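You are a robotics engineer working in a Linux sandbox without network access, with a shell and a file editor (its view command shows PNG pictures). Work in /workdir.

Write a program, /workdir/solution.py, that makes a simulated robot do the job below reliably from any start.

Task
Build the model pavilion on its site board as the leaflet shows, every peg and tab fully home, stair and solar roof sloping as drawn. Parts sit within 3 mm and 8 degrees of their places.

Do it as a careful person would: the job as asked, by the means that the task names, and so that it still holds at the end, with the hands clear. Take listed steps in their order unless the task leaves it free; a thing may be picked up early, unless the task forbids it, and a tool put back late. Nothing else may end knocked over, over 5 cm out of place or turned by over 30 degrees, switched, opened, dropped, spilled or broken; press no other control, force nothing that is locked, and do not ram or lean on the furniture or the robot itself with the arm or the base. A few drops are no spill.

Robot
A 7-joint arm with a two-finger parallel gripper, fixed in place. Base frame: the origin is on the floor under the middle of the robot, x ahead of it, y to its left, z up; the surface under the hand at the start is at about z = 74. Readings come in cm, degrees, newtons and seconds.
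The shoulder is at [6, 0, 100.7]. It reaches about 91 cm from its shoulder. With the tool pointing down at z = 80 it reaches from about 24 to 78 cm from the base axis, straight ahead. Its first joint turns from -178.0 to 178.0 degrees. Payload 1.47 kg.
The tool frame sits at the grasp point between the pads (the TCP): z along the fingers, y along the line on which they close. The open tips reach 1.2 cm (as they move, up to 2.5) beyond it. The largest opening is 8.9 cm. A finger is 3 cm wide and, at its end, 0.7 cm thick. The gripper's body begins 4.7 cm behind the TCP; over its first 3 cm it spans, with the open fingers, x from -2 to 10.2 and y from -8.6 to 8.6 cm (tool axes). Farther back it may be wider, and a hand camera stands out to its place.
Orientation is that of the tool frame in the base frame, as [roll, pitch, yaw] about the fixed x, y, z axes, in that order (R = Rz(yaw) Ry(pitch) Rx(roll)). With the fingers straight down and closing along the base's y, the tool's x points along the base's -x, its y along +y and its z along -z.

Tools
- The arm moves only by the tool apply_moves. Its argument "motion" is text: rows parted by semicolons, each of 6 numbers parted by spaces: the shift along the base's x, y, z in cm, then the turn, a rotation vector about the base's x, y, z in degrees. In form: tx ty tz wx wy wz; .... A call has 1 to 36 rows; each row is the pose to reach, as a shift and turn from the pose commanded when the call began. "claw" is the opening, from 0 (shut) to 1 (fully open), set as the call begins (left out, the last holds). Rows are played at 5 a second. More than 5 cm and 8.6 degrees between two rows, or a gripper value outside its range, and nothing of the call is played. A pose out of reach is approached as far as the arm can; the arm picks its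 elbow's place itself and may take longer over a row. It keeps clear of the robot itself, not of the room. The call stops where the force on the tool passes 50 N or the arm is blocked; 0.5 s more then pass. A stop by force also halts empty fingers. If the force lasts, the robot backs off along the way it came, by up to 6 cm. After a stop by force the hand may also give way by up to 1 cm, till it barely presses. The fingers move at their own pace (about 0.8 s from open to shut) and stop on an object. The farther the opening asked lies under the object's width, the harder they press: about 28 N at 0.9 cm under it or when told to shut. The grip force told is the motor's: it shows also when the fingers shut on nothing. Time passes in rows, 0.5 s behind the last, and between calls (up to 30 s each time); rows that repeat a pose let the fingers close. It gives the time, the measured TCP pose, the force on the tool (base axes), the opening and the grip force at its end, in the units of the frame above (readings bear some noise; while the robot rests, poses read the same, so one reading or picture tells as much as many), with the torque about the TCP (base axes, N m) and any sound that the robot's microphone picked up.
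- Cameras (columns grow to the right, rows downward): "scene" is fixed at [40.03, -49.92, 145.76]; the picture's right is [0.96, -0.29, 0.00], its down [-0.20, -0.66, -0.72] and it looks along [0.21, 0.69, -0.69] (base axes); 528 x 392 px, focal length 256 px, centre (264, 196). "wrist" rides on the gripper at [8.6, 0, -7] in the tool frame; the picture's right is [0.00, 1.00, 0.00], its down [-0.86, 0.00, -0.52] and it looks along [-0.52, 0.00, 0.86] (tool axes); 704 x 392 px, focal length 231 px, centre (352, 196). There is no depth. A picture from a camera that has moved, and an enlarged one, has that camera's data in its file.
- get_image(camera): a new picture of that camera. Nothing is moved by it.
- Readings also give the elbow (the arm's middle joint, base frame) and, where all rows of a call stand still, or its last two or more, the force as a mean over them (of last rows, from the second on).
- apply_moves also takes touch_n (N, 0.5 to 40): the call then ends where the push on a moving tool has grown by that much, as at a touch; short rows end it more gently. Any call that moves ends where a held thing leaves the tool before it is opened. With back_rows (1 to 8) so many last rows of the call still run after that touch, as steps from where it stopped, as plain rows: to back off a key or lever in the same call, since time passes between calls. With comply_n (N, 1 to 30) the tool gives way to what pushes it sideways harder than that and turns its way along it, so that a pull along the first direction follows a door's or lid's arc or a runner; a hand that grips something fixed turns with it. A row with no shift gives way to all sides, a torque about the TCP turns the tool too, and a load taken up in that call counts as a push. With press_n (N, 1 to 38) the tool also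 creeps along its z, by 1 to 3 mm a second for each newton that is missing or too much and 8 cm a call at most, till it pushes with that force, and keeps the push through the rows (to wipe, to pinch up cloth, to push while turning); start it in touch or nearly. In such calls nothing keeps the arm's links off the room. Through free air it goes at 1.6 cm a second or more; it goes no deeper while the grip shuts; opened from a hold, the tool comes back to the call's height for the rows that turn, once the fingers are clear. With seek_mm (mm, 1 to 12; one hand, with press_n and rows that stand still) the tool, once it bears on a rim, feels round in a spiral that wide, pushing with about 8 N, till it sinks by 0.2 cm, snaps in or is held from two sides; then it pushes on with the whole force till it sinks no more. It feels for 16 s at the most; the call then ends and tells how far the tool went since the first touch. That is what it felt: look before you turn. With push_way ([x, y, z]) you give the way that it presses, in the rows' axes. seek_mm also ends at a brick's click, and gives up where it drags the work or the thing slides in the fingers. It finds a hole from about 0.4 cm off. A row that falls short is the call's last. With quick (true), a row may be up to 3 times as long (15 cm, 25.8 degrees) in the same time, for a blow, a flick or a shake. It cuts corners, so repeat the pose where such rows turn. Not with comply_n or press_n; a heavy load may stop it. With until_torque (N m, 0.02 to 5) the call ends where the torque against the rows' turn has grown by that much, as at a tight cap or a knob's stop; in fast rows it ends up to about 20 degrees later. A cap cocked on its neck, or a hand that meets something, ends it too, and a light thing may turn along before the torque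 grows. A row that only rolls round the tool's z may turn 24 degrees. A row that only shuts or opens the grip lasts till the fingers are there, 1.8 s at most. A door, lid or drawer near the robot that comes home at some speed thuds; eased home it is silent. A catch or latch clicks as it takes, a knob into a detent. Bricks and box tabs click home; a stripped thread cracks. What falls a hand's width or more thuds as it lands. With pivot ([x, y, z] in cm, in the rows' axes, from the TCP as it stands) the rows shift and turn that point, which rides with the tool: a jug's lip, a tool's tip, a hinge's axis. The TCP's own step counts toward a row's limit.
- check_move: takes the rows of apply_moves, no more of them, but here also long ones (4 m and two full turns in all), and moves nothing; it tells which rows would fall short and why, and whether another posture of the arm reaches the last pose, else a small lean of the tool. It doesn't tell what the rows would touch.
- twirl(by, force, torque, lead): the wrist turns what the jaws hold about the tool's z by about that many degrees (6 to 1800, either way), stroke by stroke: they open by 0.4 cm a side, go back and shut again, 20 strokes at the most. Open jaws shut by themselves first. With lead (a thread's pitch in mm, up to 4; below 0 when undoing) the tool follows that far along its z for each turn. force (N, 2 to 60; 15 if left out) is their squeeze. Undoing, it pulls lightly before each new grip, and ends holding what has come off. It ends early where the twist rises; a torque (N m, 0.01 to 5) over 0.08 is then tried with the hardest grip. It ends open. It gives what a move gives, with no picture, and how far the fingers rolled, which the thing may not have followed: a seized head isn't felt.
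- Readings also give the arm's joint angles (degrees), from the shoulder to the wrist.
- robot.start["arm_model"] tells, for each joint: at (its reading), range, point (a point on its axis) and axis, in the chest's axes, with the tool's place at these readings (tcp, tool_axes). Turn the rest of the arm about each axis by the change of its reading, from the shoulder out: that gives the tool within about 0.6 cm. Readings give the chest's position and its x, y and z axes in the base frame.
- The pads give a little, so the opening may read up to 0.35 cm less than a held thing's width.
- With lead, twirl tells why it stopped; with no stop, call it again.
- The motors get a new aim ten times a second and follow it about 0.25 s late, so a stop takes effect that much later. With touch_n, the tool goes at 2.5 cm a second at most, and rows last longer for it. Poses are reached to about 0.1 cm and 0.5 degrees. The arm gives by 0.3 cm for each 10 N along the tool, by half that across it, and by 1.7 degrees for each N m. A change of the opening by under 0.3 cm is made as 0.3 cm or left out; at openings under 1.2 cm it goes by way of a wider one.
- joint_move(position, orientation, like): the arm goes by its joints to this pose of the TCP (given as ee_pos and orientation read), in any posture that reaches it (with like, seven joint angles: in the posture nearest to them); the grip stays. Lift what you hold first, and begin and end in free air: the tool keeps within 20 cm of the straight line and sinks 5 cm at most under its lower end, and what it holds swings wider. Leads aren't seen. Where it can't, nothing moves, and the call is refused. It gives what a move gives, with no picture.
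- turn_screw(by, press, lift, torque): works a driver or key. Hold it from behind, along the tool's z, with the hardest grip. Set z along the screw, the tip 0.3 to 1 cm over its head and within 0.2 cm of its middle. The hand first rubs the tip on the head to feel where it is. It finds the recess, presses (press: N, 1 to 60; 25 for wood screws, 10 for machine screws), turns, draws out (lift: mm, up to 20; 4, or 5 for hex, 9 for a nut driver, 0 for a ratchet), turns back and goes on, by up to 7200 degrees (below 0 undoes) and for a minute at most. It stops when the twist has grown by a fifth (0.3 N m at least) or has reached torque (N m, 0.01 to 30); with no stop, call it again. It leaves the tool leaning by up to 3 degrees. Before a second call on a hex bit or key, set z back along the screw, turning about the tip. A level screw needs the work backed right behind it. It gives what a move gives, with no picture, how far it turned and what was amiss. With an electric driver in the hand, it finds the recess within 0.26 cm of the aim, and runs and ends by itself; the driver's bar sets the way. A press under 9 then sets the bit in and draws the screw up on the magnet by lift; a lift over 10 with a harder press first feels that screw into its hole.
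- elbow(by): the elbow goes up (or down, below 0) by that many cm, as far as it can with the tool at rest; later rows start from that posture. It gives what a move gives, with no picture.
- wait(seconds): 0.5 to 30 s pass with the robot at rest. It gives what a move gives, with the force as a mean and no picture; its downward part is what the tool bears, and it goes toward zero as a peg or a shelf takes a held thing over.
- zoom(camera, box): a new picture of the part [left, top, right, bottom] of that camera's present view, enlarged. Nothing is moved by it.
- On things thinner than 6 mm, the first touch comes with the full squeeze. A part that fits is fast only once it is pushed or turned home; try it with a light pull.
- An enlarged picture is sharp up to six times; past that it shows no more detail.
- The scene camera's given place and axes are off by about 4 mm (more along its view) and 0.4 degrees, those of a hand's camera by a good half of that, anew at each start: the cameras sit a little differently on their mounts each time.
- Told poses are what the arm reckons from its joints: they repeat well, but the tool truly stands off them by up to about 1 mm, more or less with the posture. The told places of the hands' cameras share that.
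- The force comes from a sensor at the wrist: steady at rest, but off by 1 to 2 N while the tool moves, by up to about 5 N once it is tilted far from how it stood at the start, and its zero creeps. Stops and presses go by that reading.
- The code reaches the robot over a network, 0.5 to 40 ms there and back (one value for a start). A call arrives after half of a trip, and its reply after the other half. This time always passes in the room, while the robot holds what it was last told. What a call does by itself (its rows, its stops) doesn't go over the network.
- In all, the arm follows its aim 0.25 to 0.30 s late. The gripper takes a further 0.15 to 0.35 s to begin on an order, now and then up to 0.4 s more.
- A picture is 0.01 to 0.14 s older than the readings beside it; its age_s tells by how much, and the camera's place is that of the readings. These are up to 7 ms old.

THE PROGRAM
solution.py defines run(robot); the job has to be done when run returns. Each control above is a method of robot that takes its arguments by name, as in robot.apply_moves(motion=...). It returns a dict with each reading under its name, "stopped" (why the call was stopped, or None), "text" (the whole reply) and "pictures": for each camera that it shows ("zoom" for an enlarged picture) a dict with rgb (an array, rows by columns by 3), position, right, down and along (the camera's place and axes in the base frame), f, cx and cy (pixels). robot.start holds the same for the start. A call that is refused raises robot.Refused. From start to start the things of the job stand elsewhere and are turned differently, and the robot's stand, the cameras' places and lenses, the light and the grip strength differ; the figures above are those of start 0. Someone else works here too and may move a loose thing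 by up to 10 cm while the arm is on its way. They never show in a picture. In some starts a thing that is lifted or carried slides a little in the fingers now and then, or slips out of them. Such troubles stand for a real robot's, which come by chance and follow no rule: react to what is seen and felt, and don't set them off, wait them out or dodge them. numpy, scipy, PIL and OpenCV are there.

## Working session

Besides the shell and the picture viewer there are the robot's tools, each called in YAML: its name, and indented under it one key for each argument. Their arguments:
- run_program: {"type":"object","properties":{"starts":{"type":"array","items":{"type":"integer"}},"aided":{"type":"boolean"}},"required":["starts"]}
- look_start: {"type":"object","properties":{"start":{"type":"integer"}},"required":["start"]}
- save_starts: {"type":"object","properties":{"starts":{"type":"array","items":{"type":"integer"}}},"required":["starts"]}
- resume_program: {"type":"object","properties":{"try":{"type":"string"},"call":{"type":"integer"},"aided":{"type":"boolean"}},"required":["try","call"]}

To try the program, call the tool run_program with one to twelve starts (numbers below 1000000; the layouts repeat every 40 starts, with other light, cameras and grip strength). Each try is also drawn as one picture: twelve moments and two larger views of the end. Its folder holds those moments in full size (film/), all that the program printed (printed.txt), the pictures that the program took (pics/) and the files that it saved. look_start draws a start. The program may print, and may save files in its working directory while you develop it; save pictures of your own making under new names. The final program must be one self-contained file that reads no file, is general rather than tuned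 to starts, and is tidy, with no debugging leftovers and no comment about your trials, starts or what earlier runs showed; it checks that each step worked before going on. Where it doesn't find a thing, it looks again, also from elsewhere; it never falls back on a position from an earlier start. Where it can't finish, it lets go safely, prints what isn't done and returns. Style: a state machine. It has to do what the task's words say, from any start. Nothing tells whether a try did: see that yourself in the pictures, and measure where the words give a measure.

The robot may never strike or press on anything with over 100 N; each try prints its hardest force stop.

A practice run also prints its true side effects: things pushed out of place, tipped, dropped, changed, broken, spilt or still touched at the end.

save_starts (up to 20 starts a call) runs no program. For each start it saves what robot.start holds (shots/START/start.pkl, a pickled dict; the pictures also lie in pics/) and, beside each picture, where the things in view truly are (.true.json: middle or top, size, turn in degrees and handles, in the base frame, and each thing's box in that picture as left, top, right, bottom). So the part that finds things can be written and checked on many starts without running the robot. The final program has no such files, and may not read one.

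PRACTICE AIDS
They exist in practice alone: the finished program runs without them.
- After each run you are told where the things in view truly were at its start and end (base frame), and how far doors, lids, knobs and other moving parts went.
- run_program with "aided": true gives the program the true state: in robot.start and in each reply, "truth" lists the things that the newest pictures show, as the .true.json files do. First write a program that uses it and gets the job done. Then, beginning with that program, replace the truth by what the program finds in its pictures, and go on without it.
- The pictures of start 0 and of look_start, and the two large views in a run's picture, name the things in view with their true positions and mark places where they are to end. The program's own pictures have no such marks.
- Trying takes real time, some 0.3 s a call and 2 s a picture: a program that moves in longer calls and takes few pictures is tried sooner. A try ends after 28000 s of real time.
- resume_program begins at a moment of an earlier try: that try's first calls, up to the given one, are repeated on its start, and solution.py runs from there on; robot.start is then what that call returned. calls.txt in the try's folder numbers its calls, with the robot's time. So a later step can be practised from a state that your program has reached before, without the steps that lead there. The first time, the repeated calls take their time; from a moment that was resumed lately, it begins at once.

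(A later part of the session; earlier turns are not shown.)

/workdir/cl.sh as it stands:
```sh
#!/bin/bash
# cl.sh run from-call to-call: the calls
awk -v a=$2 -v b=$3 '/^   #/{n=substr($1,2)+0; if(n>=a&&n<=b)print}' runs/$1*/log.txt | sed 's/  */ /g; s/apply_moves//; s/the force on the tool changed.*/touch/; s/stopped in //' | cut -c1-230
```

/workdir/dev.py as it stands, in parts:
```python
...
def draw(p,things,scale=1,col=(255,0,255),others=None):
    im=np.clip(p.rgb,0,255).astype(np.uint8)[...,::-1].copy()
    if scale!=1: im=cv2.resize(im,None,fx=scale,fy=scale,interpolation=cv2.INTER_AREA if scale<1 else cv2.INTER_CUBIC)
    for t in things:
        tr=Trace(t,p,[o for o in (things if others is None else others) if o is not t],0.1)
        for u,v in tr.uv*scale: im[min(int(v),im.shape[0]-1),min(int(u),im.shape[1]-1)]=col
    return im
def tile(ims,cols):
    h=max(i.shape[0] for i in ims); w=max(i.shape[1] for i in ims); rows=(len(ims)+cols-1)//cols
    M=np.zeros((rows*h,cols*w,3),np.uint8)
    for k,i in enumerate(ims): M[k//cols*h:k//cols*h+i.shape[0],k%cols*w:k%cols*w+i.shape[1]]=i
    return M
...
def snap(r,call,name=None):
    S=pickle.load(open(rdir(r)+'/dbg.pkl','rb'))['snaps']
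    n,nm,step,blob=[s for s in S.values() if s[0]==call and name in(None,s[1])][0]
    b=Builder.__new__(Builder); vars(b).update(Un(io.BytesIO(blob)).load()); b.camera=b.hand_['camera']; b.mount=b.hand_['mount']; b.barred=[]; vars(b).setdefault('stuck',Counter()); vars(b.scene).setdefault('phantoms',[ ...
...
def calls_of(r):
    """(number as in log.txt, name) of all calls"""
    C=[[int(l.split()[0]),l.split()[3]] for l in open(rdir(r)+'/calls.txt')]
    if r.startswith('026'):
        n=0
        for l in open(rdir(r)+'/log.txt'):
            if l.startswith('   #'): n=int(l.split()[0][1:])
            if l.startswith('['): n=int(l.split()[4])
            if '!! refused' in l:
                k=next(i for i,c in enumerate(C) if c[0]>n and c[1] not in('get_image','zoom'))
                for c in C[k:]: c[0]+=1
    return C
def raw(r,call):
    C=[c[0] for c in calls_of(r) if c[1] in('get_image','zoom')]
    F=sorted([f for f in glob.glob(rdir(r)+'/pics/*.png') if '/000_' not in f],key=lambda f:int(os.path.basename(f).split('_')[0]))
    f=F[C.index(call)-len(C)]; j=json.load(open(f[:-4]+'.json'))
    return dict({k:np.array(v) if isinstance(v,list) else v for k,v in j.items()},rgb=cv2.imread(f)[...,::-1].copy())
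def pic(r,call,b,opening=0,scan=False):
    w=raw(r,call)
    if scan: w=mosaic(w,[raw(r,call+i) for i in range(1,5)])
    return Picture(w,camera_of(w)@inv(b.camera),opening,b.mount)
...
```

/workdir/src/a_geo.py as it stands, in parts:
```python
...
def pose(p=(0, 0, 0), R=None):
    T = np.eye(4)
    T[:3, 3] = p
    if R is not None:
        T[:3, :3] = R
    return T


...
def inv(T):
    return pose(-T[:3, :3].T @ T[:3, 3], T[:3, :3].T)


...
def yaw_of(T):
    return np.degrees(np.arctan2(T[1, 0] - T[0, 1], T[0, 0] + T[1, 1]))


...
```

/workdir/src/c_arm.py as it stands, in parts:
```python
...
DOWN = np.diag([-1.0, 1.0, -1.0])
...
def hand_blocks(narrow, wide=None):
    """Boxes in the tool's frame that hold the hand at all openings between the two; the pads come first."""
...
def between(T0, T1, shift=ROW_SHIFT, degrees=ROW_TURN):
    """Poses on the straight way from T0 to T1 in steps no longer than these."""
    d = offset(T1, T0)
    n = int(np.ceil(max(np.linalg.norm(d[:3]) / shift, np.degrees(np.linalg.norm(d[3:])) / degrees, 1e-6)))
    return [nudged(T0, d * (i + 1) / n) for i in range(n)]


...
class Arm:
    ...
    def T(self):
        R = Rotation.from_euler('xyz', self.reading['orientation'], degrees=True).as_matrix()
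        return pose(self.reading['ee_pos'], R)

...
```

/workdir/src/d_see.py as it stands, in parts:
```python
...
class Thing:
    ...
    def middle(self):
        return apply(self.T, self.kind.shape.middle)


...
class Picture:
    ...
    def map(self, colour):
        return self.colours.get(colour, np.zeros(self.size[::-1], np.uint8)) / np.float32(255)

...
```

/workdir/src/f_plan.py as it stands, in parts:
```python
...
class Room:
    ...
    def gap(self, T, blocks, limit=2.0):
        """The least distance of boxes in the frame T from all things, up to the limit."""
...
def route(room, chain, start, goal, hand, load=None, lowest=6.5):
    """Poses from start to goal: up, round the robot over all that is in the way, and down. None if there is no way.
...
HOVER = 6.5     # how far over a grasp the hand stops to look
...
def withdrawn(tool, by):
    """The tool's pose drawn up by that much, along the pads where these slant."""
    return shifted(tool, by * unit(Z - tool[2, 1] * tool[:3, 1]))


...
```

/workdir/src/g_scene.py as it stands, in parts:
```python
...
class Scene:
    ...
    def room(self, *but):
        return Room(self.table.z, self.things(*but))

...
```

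View /workdir/runs/029_start17/film.png

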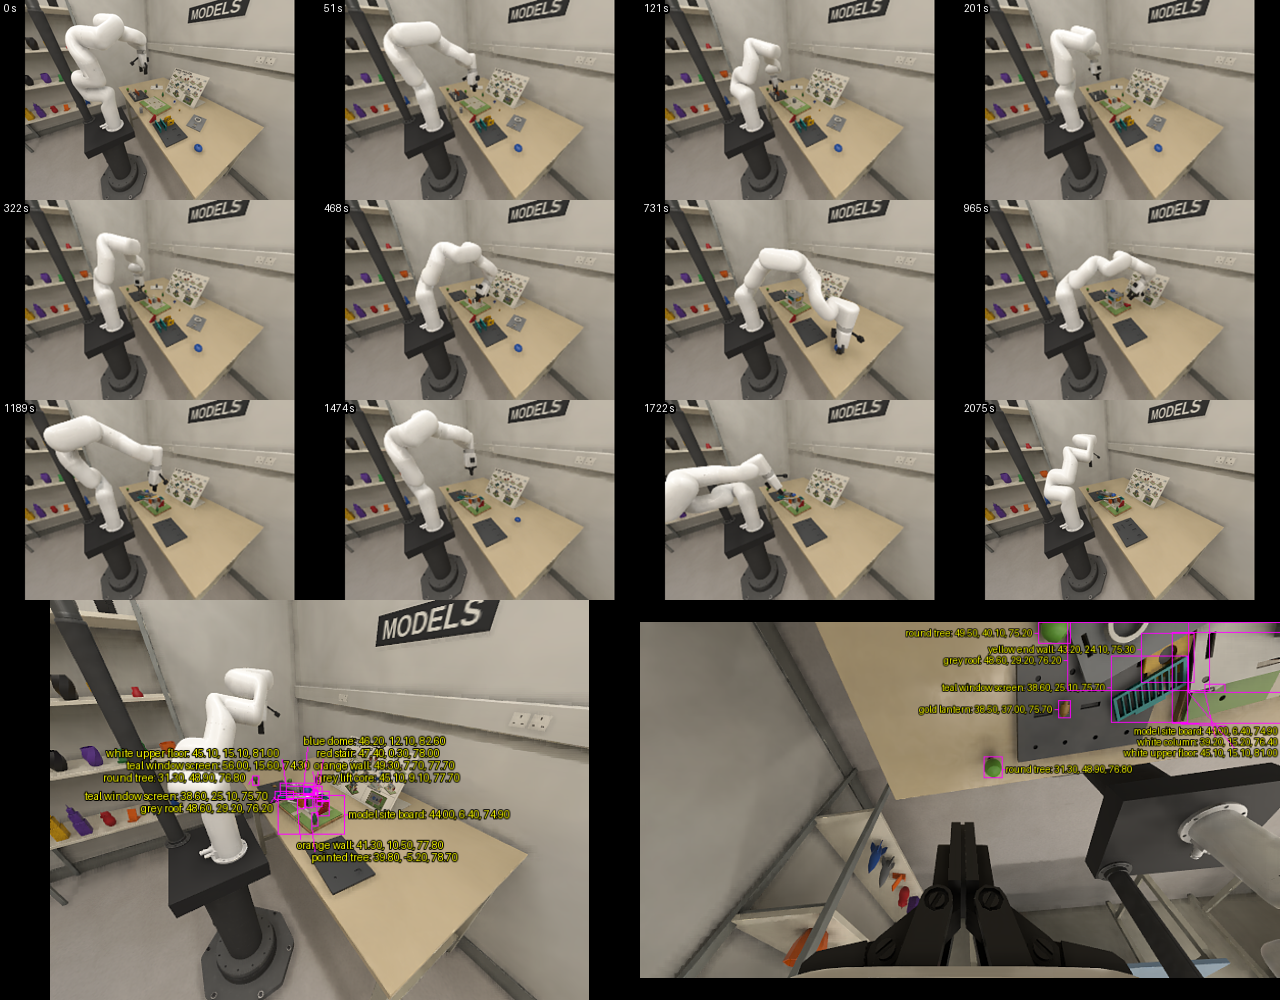

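```bash
cd /workdir; ./cl.sh 029_start17 250 279 | cut -c1-200; grep -n '^\[' runs/029_start17/log.txt | awk '$3==17||$3==18' | head -20
```

```text
 #250  n=1 last=[0.01 -0.00 -0.01 0.03 -0.02 -0.07] {} -> p=[40.54, 32.5, 80.04] o=[179.9, 0.3, 45.9] F=[0.0, 0.3, -0.5] w=2.45 g=0.0 el=126.7 q=[5, 20, 38, 126, -20, 39, 12] 
 #251  n=1 last=[0.00 0.00 0.00 0.00 0.00 0.00] {'claw': 0.0} -> p=[40.53, 32.5, 79.93] o=[179.9, 0.2, 45.9] F=[-0.1, 0.4, -0.7] w=1.21 g=27.7 el=126.71 q=[5, 20, 38, 126, -20, 39, 12] 
 #252  n=6 last=[0.00 0.00 2.00 0.00 0.00 0.00] {} -> p=[40.59, 32.45, 82.01] o=[179.9, 0.2, 45.9] F=[0.0, 0.2, -0.8] w=1.21 g=27.8 el=127.39 q=[4, 18, 40, 126, -17, 42, 10] 
 #256  n=5 last=[0.00 0.00 4.00 0.00 0.00 0.00] {} -> p=[41.28, 30.71, 86.02] o=[179.9, 0.2, 43.8] F=[0.0, 0.4, -0.8] w=1.21 g=28.0 el=128.8 q=[0, 11, 42, 126, -10, 47, 5] 
 #257  n=18 last=[0.67 -28.49 -2.45 0.07 -0.28 -36.72] {} -> p=[41.99, 2.2, 83.54] o=[180.0, -0.2, 7.2] F=[0.0, 0.2, -0.5] w=1.21 g=27.1 el=130.4 q=[-23, -9, 27, 150, 6, 38, -8] 
 #258  n=6 last=[0.01 -0.00 -2.00 -0.03 0.02 -0.02] {'touch_n': 5} -> p=[42.03, 2.2, 82.2] o=[-180.0, -0.3, 7.3] F=[0.6, 0.7, -0.2] w=1.21 g=27.9 el=130.32 q=[-23, -6, 27, 150, 5, 35, -8] STOP row 6: 
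 #259  n=5 last=[0.00 0.00 4.00 0.00 0.00 0.00] {} -> p=[42.01, 2.26, 86.25] o=[-180.0, -0.2, 7.3] F=[-0.1, 0.4, -0.5] w=1.21 g=27.5 el=130.29 q=[-22, -13, 26, 148, 8, 44, -10] 
 #260  n=20 last=[16.95 25.95 -4.65 -0.15 0.46 20.70] {} -> p=[58.9, 28.17, 81.52] o=[180.0, 0.2, 28.0] F=[0.1, 0.3, -0.3] w=1.21 g=27.7 el=120.69 q=[4, 39, 30, 94, -23, 54, 14] 
 #261  n=4 last=[0.02 -0.00 -1.33 0.00 -0.00 0.00] {'touch_n': 5} -> p=[59.05, 28.17, 80.97] o=[180.0, 0.2, 28.0] F=[0.0, 0.5, -0.3] w=1.21 g=28.2 el=120.38 q=[4, 40, 30, 94, -23, 54, 14] STOP row 4: 
 #262  n=5 last=[0.00 0.00 4.00 0.00 0.00 0.00] {} -> p=[58.98, 28.12, 84.97] o=[180.0, 0.2, 28.0] F=[0.1, 0.3, -0.9] w=1.21 g=27.3 el=121.81 q=[3, 36, 31, 92, -21, 58, 13] 
 #263  n=2 last=[-0.06 -0.00 -2.37 0.00 -0.00 0.00] {} -> p=[58.95, 28.19, 82.65] o=[180.0, 0.1, 28.0] F=[0.1, 0.6, -0.4] w=1.21 g=28.2 el=121.1 q=[4, 38, 30, 93, -22, 55, 13] 
 #264  n=6 last=[0.01 -0.01 -2.38 -0.01 0.02 0.00] {'touch_n': 5} -> p=[59.05, 28.19, 80.95] o=[180.0, 0.2, 28.0] F=[0.1, 0.2, 0.4] w=1.21 g=27.9 el=120.49 q=[4, 39, 29, 94, -23, 53, 14] STOP row 6: t
 #265  n=5 last=[0.00 0.00 4.00 0.00 0.00 0.00] {} -> p=[59.05, 28.24, 84.97] o=[180.0, 0.2, 28.0] F=[0.3, 0.3, -0.8] w=1.21 g=28.1 el=121.8 q=[4, 36, 30, 92, -20, 58, 12] 
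 #266  n=2 last=[-0.07 -0.04 -2.36 0.00 -0.00 0.00] {} -> p=[58.96, 28.18, 82.68] o=[179.9, 0.1, 28.0] F=[0.1, 0.6, -0.6] w=1.21 g=28.2 el=121.2 q=[4, 37, 30, 93, -22, 55, 13] 
 #267  n=6 last=[0.00 -0.00 -2.39 0.01 0.03 -0.00] {'touch_n': 5} -> p=[58.98, 28.2, 80.89] o=[180.0, 0.2, 28.0] F=[0.2, 0.5, -0.3] w=1.21 g=27.7 el=120.5 q=[5, 39, 29, 94, -22, 53, 14] STOP row 6: to
 #268  n=5 last=[0.00 0.00 4.00 0.00 0.00 0.00] {} -> p=[59.01, 28.17, 84.91] o=[180.0, 0.2, 28.0] F=[0.2, 0.3, -0.9] w=1.21 g=28.5 el=121.9 q=[4, 36, 30, 92, -20, 58, 12] 
 #269  n=2 last=[-0.01 -0.03 -2.33 0.00 -0.00 0.00] {} -> p=[58.97, 28.25, 82.61] o=[180.0, 0.2, 28.0] F=[0.2, 0.4, -0.7] w=1.21 g=28.3 el=121.2 q=[5, 38, 29, 93, -21, 55, 13] 
 #270  n=6 last=[0.00 -0.02 -2.35 0.00 -0.00 -0.00] {'touch_n': 5} -> p=[59.04, 28.22, 80.89] o=[179.9, 0.3, 28.0] F=[0.0, 0.1, 0.1] w=1.21 g=28.2 el=120.51 q=[5, 39, 28, 93, -22, 53, 13] STOP row 6: 
 #271  n=5 last=[0.00 0.00 4.00 0.00 0.00 0.00] {} -> p=[59.05, 28.18, 84.89] o=[180.0, 0.2, 28.0] F=[-0.3, 0.6, -0.8] w=1.21 g=27.7 el=121.88 q=[5, 36, 29, 92, -20, 58, 12] 
 #272  n=2 last=[-0.06 -0.05 -2.33 0.11 -0.04 -0.00] {} -> p=[58.97, 28.21, 82.56] o=[180.0, 0.2, 28.0] F=[0.1, 0.1, -0.6] w=1.21 g=28.2 el=121.2 q=[5, 37, 28, 93, -21, 55, 13] 
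 #273  n=6 last=[0.00 -0.01 -2.33 0.00 -0.00 -0.00] {'touch_n': 5} -> p=[59.06, 28.13, 80.84] o=[180.0, 0.2, 28.0] F=[0.0, 0.4, -0.2] w=1.21 g=27.5 el=120.6 q=[6, 39, 27, 94, -21, 53, 13] STOP row 6: 
 #274  n=5 last=[0.00 0.00 4.00 0.00 0.00 0.00] {} -> p=[59.01, 28.17, 84.82] o=[180.0, 0.2, 28.0] F=[0.0, 0.4, -0.7] w=1.21 g=28.5 el=121.89 q=[5, 35, 29, 92, -19, 58, 12] 
 #275  n=2 last=[-0.07 0.02 -2.31 0.00 -0.00 0.00] {} -> p=[59.02, 28.19, 82.54] o=[180.0, 0.2, 28.0] F=[0.4, 0.6, -1.1] w=1.21 g=28.2 el=121.18 q=[6, 37, 28, 93, -20, 55, 12] 
 #276  n=6 last=[-0.01 -0.01 -2.30 0.00 -0.00 -0.00] {'touch_n': 5} -> p=[59.1, 28.28, 80.77] o=[180.0, 0.2, 28.0] F=[0.0, 0.4, -0.4] w=1.21 g=27.9 el=120.49 q=[6, 39, 27, 93, -21, 53, 13] STOP row 6:
 #277  n=5 last=[0.00 0.00 4.00 0.00 0.00 0.00] {} -> p=[59.09, 28.26, 84.76] o=[180.0, 0.2, 28.0] F=[0.2, 0.5, -0.6] w=1.16 g=27.6 el=121.81 q=[6, 36, 28, 92, -19, 58, 12] 
 #278  n=22 last=[0.00 0.00 -10.78 0.00 0.00 0.00] {'touch_n': 3} -> p=[59.1, 28.21, 80.75] o=[180.0, 0.2, 28.0] F=[0.2, 0.4, -0.8] w=1.16 g=28.2 el=120.52 q=[7, 39, 26, 93, -20, 53, 12] STOP row 11: 
 #279  n=1 last=[0.00 0.00 0.00 0.00 0.00 0.00] {'claw': 0.2207207207207207} -> p=[59.11, 28.22, 80.76] o=[180.0, 0.2, 28.0] F=[0.1, 0.4, -0.6] w=1.96 g=0.0 el=120.52 q=[7, 39, 26, 93, -20, 53, 12] 
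739:[approach] step 17 call 680 t=1002 real=1238
743:[pick] step 17 call 684 t=1010 real=1244
749:[carry] step 17 call 689 t=1018 real=1248
752:[align] step 17 call 691 t=1025 real=1253
754:[insert] step 17 call 693 t=1025 real=1255
761:[release] step 17 call 698 t=1034 real=1271
764:[check] step 17 call 700 t=1037 real=1276
766:[choose] step 17 call 702 t=1037 real=1278
768:[approach] step 18 call 702 t=1037 real=1285
773:[search] step 18 call 706 t=1051 real=1293
846:[choose] step 18 call 826 t=1190 real=1505
```

```bash
cd /workdir; sed -n 766,846p runs/029_start17/log.txt | sed 's/  */ /g' | cut -c1-215 | head -60
```

```text
[choose] step 17 call 702 t=1037 real=1278
 grasp round tree G [-1. 0. 4.78] z [ 0. 0. -1.] w 3.0 costs 1.55 0.00 0.74 play 1.3 1.3 lean 0>0 seat
[approach] step 18 call 702 t=1037 real=1285
 #703 apply_moves n=28 last=[7.86 38.34 1.39 -0.24 0.03 97.74] {'claw': 0.4842342342342342} -> p=[47.66, 33.16, 85.88] o=[-180.0, 0.5, 44.9] F=[0.5, 0.4, -0.5] w=4.32 g=0.0 el=126.4 q=[18, 21, 22, 110, -10, 51, 1] 
 #704 apply_moves n=2 last=[0.01 -0.01 -0.01 0.04 -0.06 -0.01] {} -> p=[47.64, 33.12, 85.83] o=[-180.0, 0.5, 44.8] F=[0.4, 0.6, -0.6] w=4.32 g=0.0 el=126.4 q=[18, 21, 22, 111, -10, 51, 1] 
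 !! gone[approach] #706 round tree [47.01 32.38 76.8 ]
 fit[confirm] #706 round tree: d=[-0.13 -0.09 0.04] r=[-0.5 -0.03 -0. ] sup=0.10 n=275 at [46.87 32.28 74.61] tilt 0.6
[search] step 18 call 706 t=1051 real=1293
 #707 apply_moves n=8 last=[-7.15 -5.85 6.74 16.78 -18.84 -6.41] {'claw': 0.0} -> p=[40.46, 27.23, 92.58] o=[-179.7, -24.9, 38.2] F=[0.1, 0.6, -0.8] w=0.0 g=22.8 el=130.08 q=[18, -17, 21, 150, 16, 22, -11] 
 #708 apply_moves n=2 last=[0.02 0.00 0.00 -0.03 -0.05 -0.00] {} -> p=[40.54, 27.25, 92.6] o=[-179.7, -24.7, 38.2] F=[0.1, 1.1, -0.7] w=0.0 g=22.2 el=130.09 q=[18, -17, 21, 150, 15, 22, -11] 
 #714 apply_moves n=12 last=[7.35 4.55 1.99 -1.96 32.85 -68.19] {'claw': 0.0} -> p=[47.93, 31.78, 94.53] o=[180.0, 6.0, -31.8] F=[0.2, 0.4, -0.2] w=0.0 g=22.5 el=127.8 q=[11, 15, 26, 104, -1, 65, 69] 
 #715 apply_moves n=2 last=[-0.01 0.00 0.01 0.00 -0.00 0.02] {} -> p=[47.93, 31.77, 94.51] o=[179.9, 6.0, -31.8] F=[0.1, 0.5, -0.4] w=0.0 g=22.1 el=127.81 q=[11, 15, 26, 103, -1, 66, 69] 
 #721 apply_moves n=23 last=[-1.21 1.60 0.01 0.02 0.02 140.02] {'claw': 0.0} -> p=[46.72, 33.38, 94.57] o=[179.8, 5.9, 108.2] F=[0.7, 0.5, -0.1] w=0.0 g=22.7 el=127.4 q=[3, 18, 44, 103, -19, 68, -55] 
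 #722 apply_moves n=2 last=[-0.01 0.00 0.00 -0.03 0.03 0.02] {} -> p=[46.7, 33.38, 94.56] o=[179.8, 5.9, 108.1] F=[0.3, 0.5, -0.4] w=0.0 g=22.2 el=127.4 q=[3, 18, 44, 103, -19, 68, -55] 
 !! gone[track] #727 site board [44.03 6.4 74.89]
 find site board: 0.00 0.0s
 verify[review] #727 rack of walls and columns sup 0.73 off [0.06 0.21]
 !! gone[find_parts] #727 round tree [36.04 13.98 78.02]
 fit[at] #727 round tree: d=[0. 0. 0.] r=[ 0.53 0.73 -0.12] sup=0.85 n=591 at [50.82 41.69 74.98] tilt 82.9
 fit[confirm] #727 round tree: d=[ 0. -0. -0.] r=[-0.14 -0.18 0.02] sup=0.85 n=591 at [50.82 41.69 74.98] tilt 82.9
 find round tree: 1.67 [49.61 39.84 75.25] yaw -124 tilt 83 sup 0.85 1.8s
 #728 apply_moves n=4 last=[0.00 -0.01 15.42 0.13 -0.13 -0.15] {'claw': 0.0} -> p=[46.63, 33.4, 109.99] o=[179.8, 5.9, 108.1] F=[0.3, 0.4, -0.9] w=0.0 g=22.9 el=127.8 q=[6, 16, 45, 79, -16, 92, -59] 
 #729 joint_move n=1 last=[] {} -> p=[55.75, 8.34, 110.71] o=[-179.9, -28.0, 9.3] F=[-0.4, 1.0, -0.5] w=0.0 g=22.4 el=130.29 q=[9, -16, 0, 121, 0, 47, 0] 
 #730 apply_moves n=2 last=[0.04 0.02 0.01 -0.09 -0.01 0.22] {'claw': 0.0} -> p=[55.83, 8.36, 110.73] o=[180.0, -27.9, 9.5] F=[0.0, 1.0, -0.6] w=0.0 g=22.1 el=130.29 q=[9, -16, 0, 121, 0, 47, 0] 
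 #736 joint_move n=1 last=[] {} -> p=[39.95, 37.33, 110.71] o=[180.0, -28.1, 47.6] F=[-0.1, 0.6, -0.7] w=0.0 g=22.3 el=130.3 q=[46, -16, 2, 121, 1, 47, 0] 
 #737 apply_moves n=2 last=[0.14 -0.10 0.01 -0.07 0.07 -0.04] {'claw': 0.0} -> p=[40.25, 37.13, 110.72] o=[180.0, -28.1, 47.6] F=[0.3, 0.8, -0.7] w=0.0 g=22.4 el=130.31 q=[46, -16, 2, 121, 1, 47, -1] 
 #743 joint_move n=1 last=[] {} -> p=[22.4, 27.99, 110.66] o=[179.8, -28.3, 59.6] F=[-0.1, 0.5, -0.7] w=0.0 g=22.2 el=122.29 q=[58, -54, 1, 146, 1, 60, -1] 
 #744 apply_moves n=2 last=[0.09 -0.01 0.06 -0.17 0.30 0.06] {'claw': 0.0} -> p=[22.52, 27.94, 110.78] o=[179.9, -27.7, 59.6] F=[0.0, 0.5, -0.7] w=0.0 g=22.7 el=122.5 q=[58, -53, 1, 145, 1, 60, -1] 
 #750 joint_move n=1 last=[] {} -> p=[36.1, 5.01, 110.7] o=[-180.0, -28.0, 9.6] F=[-0.2, 1.1, -0.8] w=0.0 g=22.7 el=120.8 q=[9, -58, 0, 147, 0, 63, 0] 
 #751 apply_moves n=2 last=[-0.03 0.02 0.02 -0.00 0.00 -0.04] {'claw': 0.0} -> p=[36.09, 5.05, 110.73] o=[179.9, -28.0, 9.7] F=[-0.1, 1.2, -0.4] w=0.0 g=22.6 el=120.8 q=[10, -58, 0, 147, 0, 63, 0] 
 !! refused joint_move it found no way there; nothing moved
 #757 apply_moves n=9 last=[-5.36 -26.11 -0.00 0.02 -0.00 -50.02] {'claw': 0.0} -> p=[30.68, -21.06, 110.81] o=[179.9, -28.0, -40.4] F=[0.1, 1.4, -0.5] w=0.0 g=22.8 el=121.72 q=[-20, -55, -13, 145, -17, 62, 15] 
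 #758 apply_moves n=2 last=[0.01 -0.00 -0.02 0.01 -0.01 0.00] {} -> p=[30.66, -21.07, 110.69] o=[180.0, -28.0, -40.5] F=[0.0, 1.4, -0.3] w=0.0 g=22.0 el=121.72 q=[-20, -55, -13, 145, -17, 62, 15] 
 #764 joint_move n=1 last=[] {} -> p=[50.45, -24.04, 110.76] o=[179.9, -28.0, -28.3] F=[0.1, 1.6, 0.0] w=0.0 g=22.0 el=130.31 q=[-29, -16, 0, 121, 0, 47, 0] 
 #765 apply_moves n=2 last=[-0.07 -0.01 -0.04 0.08 -0.04 -0.09] {'claw': 0.0} -> p=[50.32, -24.01, 110.65] o=[179.9, -28.0, -28.4] F=[-0.1, 1.1, -0.5] w=0.0 g=23.0 el=130.31 q=[-28, -16, 0, 121, 0, 47, 0] 
 !! gone[review_built] #770 lantern [45.06 10.99 90.16]
 !! gone[review_built] #770 solar roof [45.73 5.53 86.4 ]
 !! gone[review_built] #770 dome [45.05 10.99 87.94]
 !! gone[review_built] #770 roof [45.3 9.01 86.13]
 !! gone[find_parts] #770 dome [45.05 10.99 87.94]
 fit[at] #770 dome: d=[-0.09 -0.49 0.35] r=[-8.25 6.2 5.65] sup=0.66 n=650 at [48.22 30.99 77.14] tilt 48.4
 fit[confirm] #770 dome: d=[ 0. 0. -0.02] r=[-0.33 0.1 0.14] sup=0.67 n=650 at [48.22 30.99 77.12] tilt 48.1
 find dome: 1.43 [48.04 30.34 77.73] yaw 50 tilt 48 sup 0.67 4.2s
 fit[at] #770 solar roof: d=[-0.15 0.2 -0.26] r=[-4.85 -3.71 6.74] sup=0.39 n=1231 at [39.35 20.99 75.45] tilt 85.4
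 fit[confirm] #770 solar roof: d=[-0.01 0.01 -0.02] r=[ 0.42 -0.12 0.31] sup=0.46 n=903 at [39.49 20.8 75.69] tilt 91.3
 !! flipped[confirm] #770 solar roof tilt 91>91 lead 3.8
 find solar roof: 0.00 27.5s
 fit[at] #770 lantern: d=[-0. 0. -0.] r=[-0.27 0.18 0.27] sup=0.93 n=850 at [39.3 36.92 75.69] tilt 83.8
 fit[confirm] #770 lantern: d=[0. 0. 0.] r=[ 0.1 -0.03 -0.05] sup=0.92 n=850 at [39.3 36.92 75.69] tilt 83.8
 find lantern: 1.51 [38.63 37.01 75.76] yaw 171 tilt 84 sup 0.92 2.1s
 !! gone[update] #770 solar roof [45.73 5.53 86.4 ]
 #771 apply_moves n=15 last=[-17.90 -21.81 -13.99 2.13 2.17 -31.55] {'claw': 0.0} -> p=[32.37, -45.83, 96.55] o=[-179.9, -25.1, -60.3] F=[0.3, 1.4, -0.5] w=0.0 g=22.3 el=130.19 q=[-43, -3, -17, 130, -2, 28, 2] 
 #772 apply_moves n=2 last=[0.02 -0.01 -0.96 0.01 0.03 0.05] {} -> p=[32.38, -45.88, 95.74] o=[-179.9, -25.1, -60.2] F=[0.4, 1.3, -0.4] w=0.0 g=22.4 el=130.21 q=[-43, -3, -17, 131, -2, 26, 1] 
 #778 apply_moves n=12 last=[2.35 -10.44 1.56 32.87 -2.87 -68.16] {'claw': 0.0} -> p=[34.76, -56.33, 97.23] o=[179.9, 6.1, -130.2] F=[0.3, 0.6, -0.5] w=0.0 g=22.3 el=120.7 q=[-52, 38, -22, 64, 19, 83, 58] 
 #779 apply_moves n=2 last=[0.01 0.01 0.01 -0.03 -0.00 0.04] {} -> p=[34.76, -56.31, 97.26] o=[179.9, 6.1, -130.3] F=[0.0, 0.8, -0.4] w=0.0 g=22.7 el=120.7 q=[-52, 38, -22, 64, 19, 83, 58] 
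 find solar roof: 0.00 9.6s
 #785 apply_moves n=15 last=[-8.92 44.81 -1.50 -34.71 -6.12 97.33] {'claw': 0.0} -> p=[25.91, -11.55, 95.77] o=[-179.9, -25.1, -29.9] F=[0.1, 1.1, 0.0] w=0.0 g=22.5 el=107.48 q=[-17, -87, -12, 177, -18, 65, 14] 
 #786 apply_moves n=2 last=[-0.01 0.01 -0.05 -0.01 0.03 -0.03] {} -> p=[25.91, -11.54, 95.76] o=[-179.9, -25.0, -29.9] F=[-0.1, 1.4, -0.4] w=0.0 g=22.2 el=107.59 q=[-17, -87, -12, 177, -18, 65, 14] 
 #792 apply_moves n=21 last=[7.23 -7.87 1.56 29.87 13.96 -68.22] {'claw': 0.0} -> p=[33.12, -19.43, 97.3] o=[180.0, 6.1, -100.0] F=[0.0, 0.9, -0.5] w=0.0 g=22.8 el=129.4 q=[-25, -25, -13, 139, 0, 68, 64] 
 #793 apply_moves n=2 last=[-0.00 0.01 -0.00 -0.02 0.00 -0.00] {} -> p=[33.11, -19.41, 97.3] o=[180.0, 6.1, -99.9] F=[0.0, 0.7, -0.6] w=0.0 g=22.8 el=129.4 q=[-25, -25, -13, 139, 0, 68, 64] 
```

```bash
cd /workdir; ./cl.sh 029_start17 689 703 | cut -c1-200; grep -E '^703 ' runs/029_start17/calls.txt | cut -c1-1800; cat > tmp/y9.py <<'E'
from dev import *
r='029_start17'; b=snap(r,702,'approach'); sc=b.scene
for k,t in sorted(sc.built.items()): print(k,t.kind.name,t.middle.round(1),end='; ')
ims=[]
for c in (692,701,705): ims.append(draw(pic(r,c,b,3),[]))
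cv2.imwrite('tmp/a.png',tile(ims,2))
E
python3 tmp/y9.py
```

```text
 #689  n=6 last=[0.00 0.00 2.00 0.00 0.00 0.00] {} -> p=[59.41, 15.88, 80.18] o=[179.9, -0.4, 14.9] F=[0.1, 0.9, -0.8] w=2.4 g=27.5 el=123.8 q=[5, 29, 13, 107, -9, 44, 8] 
 #690  n=21 last=[-19.53 -21.07 2.66 0.26 0.34 -67.83] {} -> p=[39.86, -5.14, 82.84] o=[-180.0, 0.1, -53.0] F=[0.0, 0.6, -0.6] w=2.4 g=27.9 el=130.52 q=[-11, -10, 2, 154, 1, 36, 44] 
 #691  n=5 last=[0.01 -0.01 -2.00 -0.01 -0.02 0.01] {'touch_n': 5} -> p=[39.92, -5.17, 80.86] o=[-180.0, 0.1, -52.9] F=[-0.1, 0.7, -0.6] w=2.4 g=28.1 el=130.39 q=[-11, -6, 2, 154, 0, 32, 44] 
 #694  n=2 last=[-0.02 -0.15 -0.57 0.13 0.07 -0.01] {} -> p=[39.9, -5.27, 80.29] o=[-180.0, 0.1, -52.9] F=[0.1, 0.8, -0.3] w=2.4 g=28.2 el=130.39 q=[-11, -5, 2, 154, 0, 31, 44] 
 #695  n=18 last=[0.00 -0.01 -1.70 0.02 -0.01 -0.01] {'touch_n': 9} -> p=[39.94, -5.29, 79.91] o=[-180.0, 0.1, -52.9] F=[-0.1, 0.6, 0.1] w=2.4 g=27.8 el=130.3 q=[-11, -5, 2, 154, 0, 30, 44] STOP row 8
 #696  n=2 last=[0.00 0.00 0.37 0.00 0.00 0.00] {} -> p=[39.92, -5.27, 80.23] o=[179.9, 0.1, -52.9] F=[0.0, 0.9, -0.9] w=2.4 g=28.0 el=130.41 q=[-11, -5, 2, 154, 0, 31, 44] 
 #697  n=1 last=[-0.12 0.08 0.01 0.11 -0.05 -0.06] {} -> p=[39.82, -5.21, 80.31] o=[-180.0, 0.0, -52.9] F=[-0.1, 0.8, -0.6] w=2.4 g=27.9 el=130.39 q=[-11, -6, 2, 155, 0, 31, 44] 
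 #698  n=18 last=[0.00 0.00 -1.71 0.03 0.01 -0.01] {'touch_n': 9} -> p=[39.88, -5.24, 79.46] o=[-180.0, 0.1, -52.9] F=[-0.2, 0.9, 0.8] w=2.4 g=28.1 el=130.3 q=[-11, -4, 2, 155, 0, 29, 44] STOP row 14:
 #699  n=1 last=[0.00 0.00 0.00 0.00 0.00 0.00] {'claw': 0.41666666666666663} -> p=[39.87, -5.25, 79.46] o=[-179.6, 0.2, -52.9] F=[0.3, 0.7, -0.4] w=3.72 g=0.0 el=130.3 q=[-11, -4, 2, 155, 1, 29, 43] 
 #700  n=6 last=[-0.01 -0.00 5.00 0.00 0.00 0.00] {} -> p=[39.79, -5.22, 84.45] o=[-179.6, 0.2, -52.9] F=[0.4, 0.7, -0.4] w=3.72 g=0.0 el=130.39 q=[-11, -13, 2, 153, 1, 40, 43] 
 #703  n=28 last=[7.86 38.34 1.39 -0.24 0.03 97.74] {'claw': 0.4842342342342342} -> p=[47.66, 33.16, 85.88] o=[-180.0, 0.5, 44.9] F=[0.5, 0.4, -0.5] w=4.32 g=0.0 el=126.4 q=[18, 21, 22, 110, -10, 51, 
703 1050.0 s apply_moves
0 lift core [45.2  9.1 77.7]; 1 orange wall [49.4  7.8 77.7]; 2 orange wall [41.  10.4 77.7]; 3 column [48.4 15.9 78. ]; 4 column [50.   3.2 78. ]; 5 column [40.4 14.9 78. ]; 6 column [42.   2.2 78. ]; 7 upper floor [45.2  9.  82.7]; 8 yellow end wall [44.4 15.4 83. ]; 9 yellow end wall [46.   2.7 83. ]; 10 window screen [49.2  9.5 82.7]; 11 window screen [41.2  8.6 82.7]; 12 roof [45.2  9.  86.1]; 13 dome [44.9 11.  87.9]; 14 solar roof [45.6  5.6 86.4]; 15 lantern [44.9 11.  90.1]; 16 stair [47.5  0.3 78. ]; 17 pointed tree [39.9 -5.2 78.7]; 
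```

View /workdir/tmp/a.png

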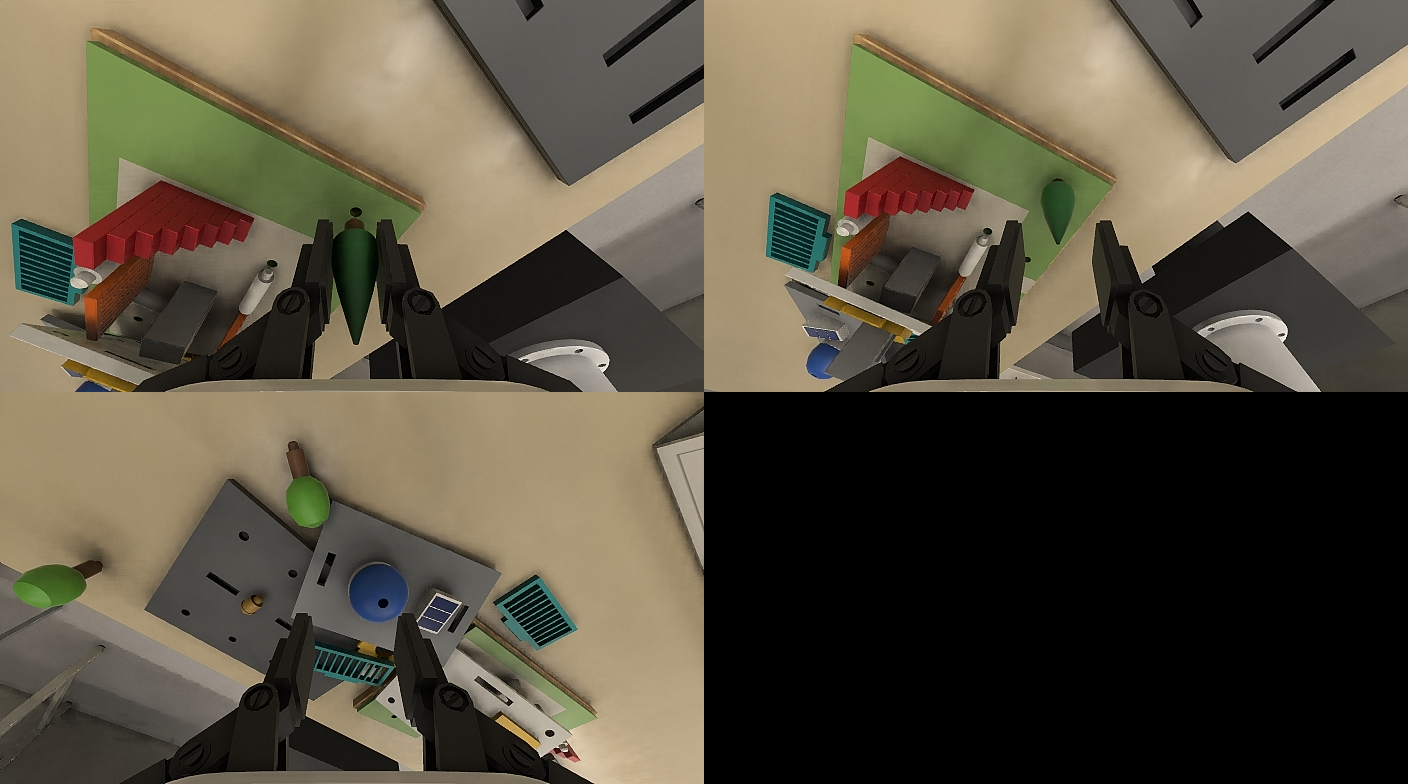

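```bash
cd /workdir; cat > tmp/y10.py <<'E'
from dev import *
r='029_start17'; b=snap(r,702,'approach'); sc=b.scene
R=Rotation.from_euler('xyz',[-179.6,0.2,-52.9],degrees=True).as_matrix(); T=pose([39.79,-5.22,84.45],R)
goal=withdrawn(b.take.tool,HOVER); blocks=hand_blocks(3.7,4.3); room=sc.room()
path=route(room,b.chain,T,goal,blocks)
rows=between(T,path[0],2.0)+[path[0]]*bool(path[0][2,3]>T[2,3]+0.5)
for P,f in zip(path[1:],path[2:]+[None]):
    if f is None or len(between(rows[-1],f,4.0))>1: rows+=between(rows[-1],P,4.0)
print(len(path),len(rows))
for P in rows: print(P[:3,3].round(1),'yaw %.0f gap %.1f'%(yaw_of(P@inv(pose(R=DOWN))),room.gap(P,blocks,5)))
print([round(P[2,3],1) for P in path])
E
python3 tmp/y10.py
```

```text
25 28
[39.8 -5.2 85.5] yaw 127 gap 2.0
[39.8 -5.2 86.5] yaw 127 gap 2.4
[39.8 -5.2 86.5] yaw 127 gap 2.4
[40.7 -4.2 89.6] yaw 131 gap 1.8
[41.7 -3.  89.6] yaw 135 gap 1.4
[42.5 -1.8 89.7] yaw 139 gap 1.5
[43.4 -0.6 90.7] yaw 143 gap 1.7
[44.2  0.7 91.8] yaw 147 gap 2.2
[44.9  2.1 91.9] yaw 152 gap 1.9
[45.6  3.5 91.9] yaw 156 gap 1.8
[46.2  4.9 94. ] yaw 160 gap 2.4
[46.8  6.4 95. ] yaw 164 gap 2.1
[47.4  8.  95. ] yaw 168 gap 1.9
[47.9  9.6 95. ] yaw 172 gap 2.1
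[48.3 11.2 94.1] yaw 176 gap 1.9
[48.6 12.9 93.2] yaw -180 gap 1.4
[48.9 14.6 93.2] yaw -176 gap 2.0
[49.1 16.3 92.3] yaw -172 gap 2.2
[49.3 18.1 90.5] yaw -168 gap 2.2
[49.3 19.9 90.5] yaw -164 gap 2.2
[49.3 21.7 90.5] yaw -160 gap 2.2
[49.3 23.6 90.5] yaw -156 gap 3.0
[49.2 24.5 88.2] yaw -153 gap 3.5
[49.1 25.5 85.9] yaw -151 gap 2.6
[48.9 27.4 85.9] yaw -147 gap 3.8
[48.6 29.3 85.9] yaw -143 gap 3.9
[48.2 31.2 85.9] yaw -139 gap 3.8
[47.7 33.1 85.9] yaw -135 gap 4.2
[np.float64(86.5), np.float64(89.6), np.float64(89.6), np.float64(89.7), np.float64(90.7), np.float64(91.8), np.float64(91.9), np.float64(91.9), np.float64(94.0), np.float64(95.0), np.float64(95.0), np.float64(95.0), np.float64(94.1), np.float64(93.2), np.float64(93.2), np.float64(92.3), np.float64(90.5), np.float64(90.5), np.float64(90.5), np.float64(90.5), np.float64(85.9), np.float64(85.9), np.float64(85.9), np.float64(85.9), np.float64(85.9)]
```

```bash
cd /workdir; awk '/^\[/{s=$3} s==16' runs/029_start17/log.txt | sed 's/  */ /g; s/apply_moves//' | cut -c1-200 | tail -52; cat > tmp/y9.py <<'E'
from dev import *
r=sys.argv[1]; c0,c1=map(int,sys.argv[2:4])
C=[c[0] for c in calls_of(r) if c[1]=='get_image' and c0<=c[0]<=c1]; print(C); ims=[]
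for c in C[-12:]:
    im=cv2.resize(raw(r,c)['rgb'][...,::-1],None,fx=0.66,fy=0.66,interpolation=cv2.INTER_AREA); cv2.putText(im,str(c),(3,14),0,0.5,(0,255,255),1); ims.append(im)
cv2.imwrite('tmp/a.png',tile(ims,3))
E
python3 tmp/y9.py 029_start17 620 692
```

```text
 #629  n=10 last=[0.03 0.01 -4.99 0.03 -0.01 0.06] {'touch_n': 4} -> p=[33.83, -13.0, 80.25] o=[-179.8, 15.5, -82.3] F=[-0.1, 0.6, -0.5] w=3.4 g=0.2 el=130.42 q=[-32, -5, 0, 153, 18, 44, 37] 
 #630  n=1 last=[0.00 -0.00 -0.01 0.03 -0.01 0.04] {} -> p=[33.81, -12.98, 80.24] o=[-179.8, 15.5, -82.3] F=[0.1, 0.8, -0.7] w=3.4 g=0.1 el=130.42 q=[-32, -6, 0, 153, 18, 44, 37] 
 #631  n=1 last=[0.00 0.00 0.00 0.00 0.00 0.00] {'claw': 0.0} -> p=[33.82, -12.99, 80.24] o=[-179.8, 15.5, -82.3] F=[0.0, 0.6, -0.6] w=2.12 g=27.7 el=130.42 q=[-32, -6, 0, 153, 18, 44, 37] 
 #632  n=6 last=[0.00 0.00 2.00 0.00 0.00 0.00] {} -> p=[33.79, -12.97, 82.22] o=[-179.8, 15.5, -82.3] F=[0.1, 0.7, -1.1] w=2.12 g=27.8 el=130.5 q=[-32, -9, 0, 152, 16, 48, 38] 
[carry] step 16 call 632 t=926 real=1137
 !! made drop [47.16, -3.85, 93.73]
[recover] step 16 call 635 t=926 real=1142
 #636  n=1 last=[0.00 0.00 0.00 0.00 0.00 0.00] {'claw': 0.09009009009009009} -> p=[47.16, -3.84, 93.73] o=[179.8, 14.9, -82.9] F=[0.2, 0.6, -0.7] w=0.8 g=0.0 el=130.29 q=[-22, -5, 10, 127, 17, 64, 62
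 #637  n=6 last=[0.00 0.00 5.00 0.00 0.00 0.00] {} -> p=[47.15, -3.85, 98.69] o=[179.8, 14.9, -82.9] F=[-0.2, 0.7, -0.8] w=0.8 g=0.0 el=130.41 q=[-22, -8, 9, 122, 16, 72, 64] 
[search] step 16 call 637 t=935 real=1143
 #638  n=23 last=[-10.18 1.87 -5.40 -29.41 -31.58 75.86] {'claw': 0.0} -> p=[37.0, -2.02, 93.24] o=[179.9, -25.0, -3.3] F=[0.4, 1.3, -0.7] w=0.0 g=23.0 el=122.9 q=[-8, -52, 5, 172, 7, 35, -5] 
 #639  n=2 last=[-0.00 0.01 -0.52 0.02 -0.00 -0.05] {} -> p=[36.99, -1.96, 92.77] o=[179.9, -25.0, -3.2] F=[-0.2, 1.2, -0.9] w=0.0 g=22.9 el=123.09 q=[-8, -51, 5, 172, 7, 34, -5] 
 #645  n=12 last=[8.51 -1.53 1.99 20.58 25.77 -68.27] {'claw': 0.0} -> p=[45.52, -3.56, 94.74] o=[-179.8, 6.2, -73.9] F=[0.1, 0.8, -0.9] w=0.0 g=23.0 el=130.4 q=[-26, -11, 17, 132, 10, 62, 60] 
 #646  n=2 last=[-0.01 0.01 0.01 -0.05 0.03 0.06] {} -> p=[45.5, -3.54, 94.74] o=[-179.8, 6.1, -73.7] F=[-0.1, 0.7, -0.7] w=0.0 g=23.0 el=130.41 q=[-26, -11, 17, 132, 10, 62, 59] 
 #652  n=22 last=[0.17 2.00 0.01 -0.05 -0.02 140.02] {'claw': 0.0} -> p=[45.7, -1.51, 94.79] o=[-180.0, 6.3, 66.5] F=[0.3, 0.8, -0.6] w=0.0 g=22.6 el=130.39 q=[-10, -11, 10, 131, -4, 62, -64] 
 #653  n=2 last=[-0.01 0.00 -0.00 0.06 -0.02 -0.02] {} -> p=[45.7, -1.52, 94.79] o=[-180.0, 6.3, 66.4] F=[0.3, 0.9, -0.7] w=0.0 g=22.9 el=130.39 q=[-10, -11, 10, 131, -4, 62, -64] 
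 !! gone[find_parts] #658 stair [47.54 0.3 77.99]
 fit[at] #658 stair: d=[-0. -0. 0.] r=[ 0. -0. 0.] sup=0.90 n=896 at [50.61 -0.75 76.71] tilt 90.0
 fit[confirm] #658 stair: d=[-0. -0. 0.] r=[ 0. -0. 0.] sup=0.90 n=896 at [50.61 -0.75 76.71] tilt 90.0
 find stair: 1.46 [52.78 -1.21 76.72] yaw 168 tilt 90 sup 0.90 2.8s
[choose] step 16 call 658 t=952 real=1167
 grasp stair G [2.47 1.4 4.57] z [-0.71 0. -0.71] w 2.8 costs 3.30 2.25 2.96 play 1.3 1.3 lean 45>45 seat
[approach] step 16 call 658 t=952 real=1168
 #659  n=16 last=[9.11 -1.59 -8.34 -19.00 37.47 -75.03] {'claw': 0.46171171171171166} -> p=[54.78, -3.12, 86.51] o=[-179.5, 44.9, -11.8] F=[0.9, 0.0, -0.3] w=4.17 g=0.0 el=115.01 q=[-9, 51, 5, 61, 2, 
 #660  n=2 last=[-0.00 0.00 -0.77 -0.02 0.02 0.04] {} -> p=[54.76, -3.16, 85.7] o=[-179.4, 44.9, -11.7] F=[0.6, -0.1, -0.4] w=4.17 g=0.0 el=114.79 q=[-9, 52, 5, 62, 2, 112, 7] 
 fit[confirm] #662 stair: d=[-0.01 0. -0.01] r=[ 0.01 0.01 -0.02] sup=1.00 n=631 at [50.57 -0.73 76.65] tilt 89.8
[pick] step 16 call 662 t=965 real=1176
 #663  n=2 last=[-0.03 0.06 -1.54 -0.26 -0.12 0.10] {} -> p=[54.76, -3.07, 84.1] o=[-180.0, 45.1, -11.6] F=[0.7, -0.1, -0.3] w=4.17 g=0.1 el=114.19 q=[-8, 53, 4, 62, 2, 110, 7] 
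 #664  n=10 last=[-0.00 0.01 -4.99 -0.00 -0.06 -0.06] {'touch_n': 4} -> p=[54.68, -3.06, 79.15] o=[-180.0, 45.1, -11.6] F=[0.8, -0.2, -0.4] w=4.17 g=0.1 el=112.61 q=[-8, 56, 4, 64, 2, 104, 7] 
 #665  n=1 last=[0.01 0.00 -0.00 -0.00 -0.06 -0.06] {} -> p=[54.69, -3.05, 79.19] o=[180.0, 45.0, -11.6] F=[0.8, -0.1, -0.1] w=4.17 g=0.1 el=112.61 q=[-8, 56, 4, 64, 2, 104, 7] 
 #666  n=1 last=[0.00 0.00 0.00 0.00 0.00 0.00] {'claw': 0.0} -> p=[54.69, -3.06, 79.19] o=[-180.0, 45.0, -12.1] F=[0.7, -0.1, -0.3] w=2.81 g=28.0 el=112.6 q=[-8, 56, 4, 64, 2, 104, 7] 
 #667  n=6 last=[0.00 0.00 2.00 0.00 0.00 0.00] {} -> p=[54.78, -3.11, 81.17] o=[-180.0, 45.0, -12.1] F=[0.8, -0.1, -0.6] w=2.81 g=28.2 el=113.3 q=[-8, 55, 4, 64, 2, 106, 7] 
[carry] step 16 call 667 t=973 real=1183
 #668  n=33 last=[-5.50 1.02 12.48 68.75 -75.12 83.17] {} -> p=[49.26, -2.02, 93.58] o=[179.8, -45.1, 97.1] F=[0.3, -0.2, -0.9] w=2.81 g=28.1 el=128.51 q=[-47, 11, 26, 116, 35, 80, -132] 
 #669  n=25 last=[-0.01 -0.00 -11.99 -0.03 -0.00 0.01] {'touch_n': 5} -> p=[49.23, -2.04, 84.66] o=[179.9, -45.1, 97.0] F=[0.0, -0.3, 0.5] w=2.81 g=28.1 el=126.31 q=[-47, 21, 28, 120, 33, 67, -136] ST
 #670  n=5 last=[0.00 0.00 4.00 0.00 0.00 0.00] {} -> p=[49.21, -2.02, 88.69] o=[179.9, -45.1, 97.0] F=[0.0, -0.2, -1.3] w=2.81 g=28.1 el=127.51 q=[-48, 16, 28, 119, 34, 73, -134] 
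[carry] step 16 call 670 t=987 real=1211
 #671  n=5 last=[0.01 -0.00 4.97 -0.15 -0.08 0.09] {} -> p=[49.24, -2.05, 93.62] o=[179.9, -45.1, 97.0] F=[0.2, -0.2, -1.1] w=2.81 g=28.0 el=128.51 q=[-49, 12, 28, 116, 34, 80, -131] 
 #672  n=25 last=[-0.00 0.00 -12.00 -0.03 -0.02 0.02] {'touch_n': 5} -> p=[49.24, -2.01, 81.55] o=[179.5, -44.9, 97.4] F=[0.1, 0.1, -1.0] w=2.81 g=27.4 el=125.3 q=[-46, 25, 26, 121, 33, 63, -138] 
[align] step 16 call 672 t=994 real=1218
 fit[measure_load] #674 stair: d=[-0.16 0.1 0.13] r=[-0.01 -0.99 0.3 ] sup=0.93 n=336 at [47.67 0.26 76.8 ] tilt 0.9
[insert] step 16 call 674 t=994 real=1220
 #675  n=2 last=[-0.11 -0.00 -0.31 0.74 -0.07 0.25] {} -> p=[49.14, -2.09, 81.31] o=[179.5, -45.6, 97.9] F=[0.0, 0.0, -0.9] w=2.81 g=27.8 el=125.09 q=[-46, 26, 26, 120, 32, 64, -139] 
 #676  n=18 last=[-0.00 0.01 -1.70 0.01 0.00 -0.05] {'touch_n': 9} -> p=[49.19, -2.05, 80.41] o=[180.0, -45.6, 97.6] F=[-0.5, 0.1, 1.0] w=2.81 g=27.6 el=124.68 q=[-45, 27, 26, 120, 32, 63, -139] STOP 
 == seated stair [ 0.02 -0.03 -0.09] [-0.1 0.33 0.33] in tool [-0.09 0.02 0.04] calls 2 -> release
[release] step 16 call 676 t=999 real=1233
 #677  n=1 last=[0.00 0.00 0.00 0.00 0.00 0.00] {'claw': 0.46171171171171166} -> p=[49.17, -2.06, 80.4] o=[179.1, -45.7, 98.2] F=[0.0, -0.1, -0.8] w=4.08 g=0.1 el=124.72 q=[-46, 27, 26, 120, 32, 63, -
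 #678  n=7 last=[-0.01 -0.00 5.00 0.00 0.00 0.00] {} -> p=[49.14, -1.98, 85.4] o=[179.1, -45.7, 98.2] F=[0.1, -0.2, -1.0] w=4.08 g=0.0 el=126.6 q=[-47, 20, 27, 120, 33, 69, -137] 
[check] step 16 call 678 t=1002 real=1236
 fit[check] #680 stair: d=[-0.03 -0.02 0.02] r=[-0.39 0.58 0.41] sup=0.92 n=356 at [47.51 0.3 75.81] tilt 0.6
[choose] step 16 call 680 t=1002 real=1238
 grasp pointed tree G [0. 0. 3.71] z [ 0. 0. -1.] w 2.4 costs 1.20 0.00 0.07 play 1.3 1.3 lean 0>0 seat
[622, 626, 640, 647, 654, 661, 673, 679, 683, 692]
```

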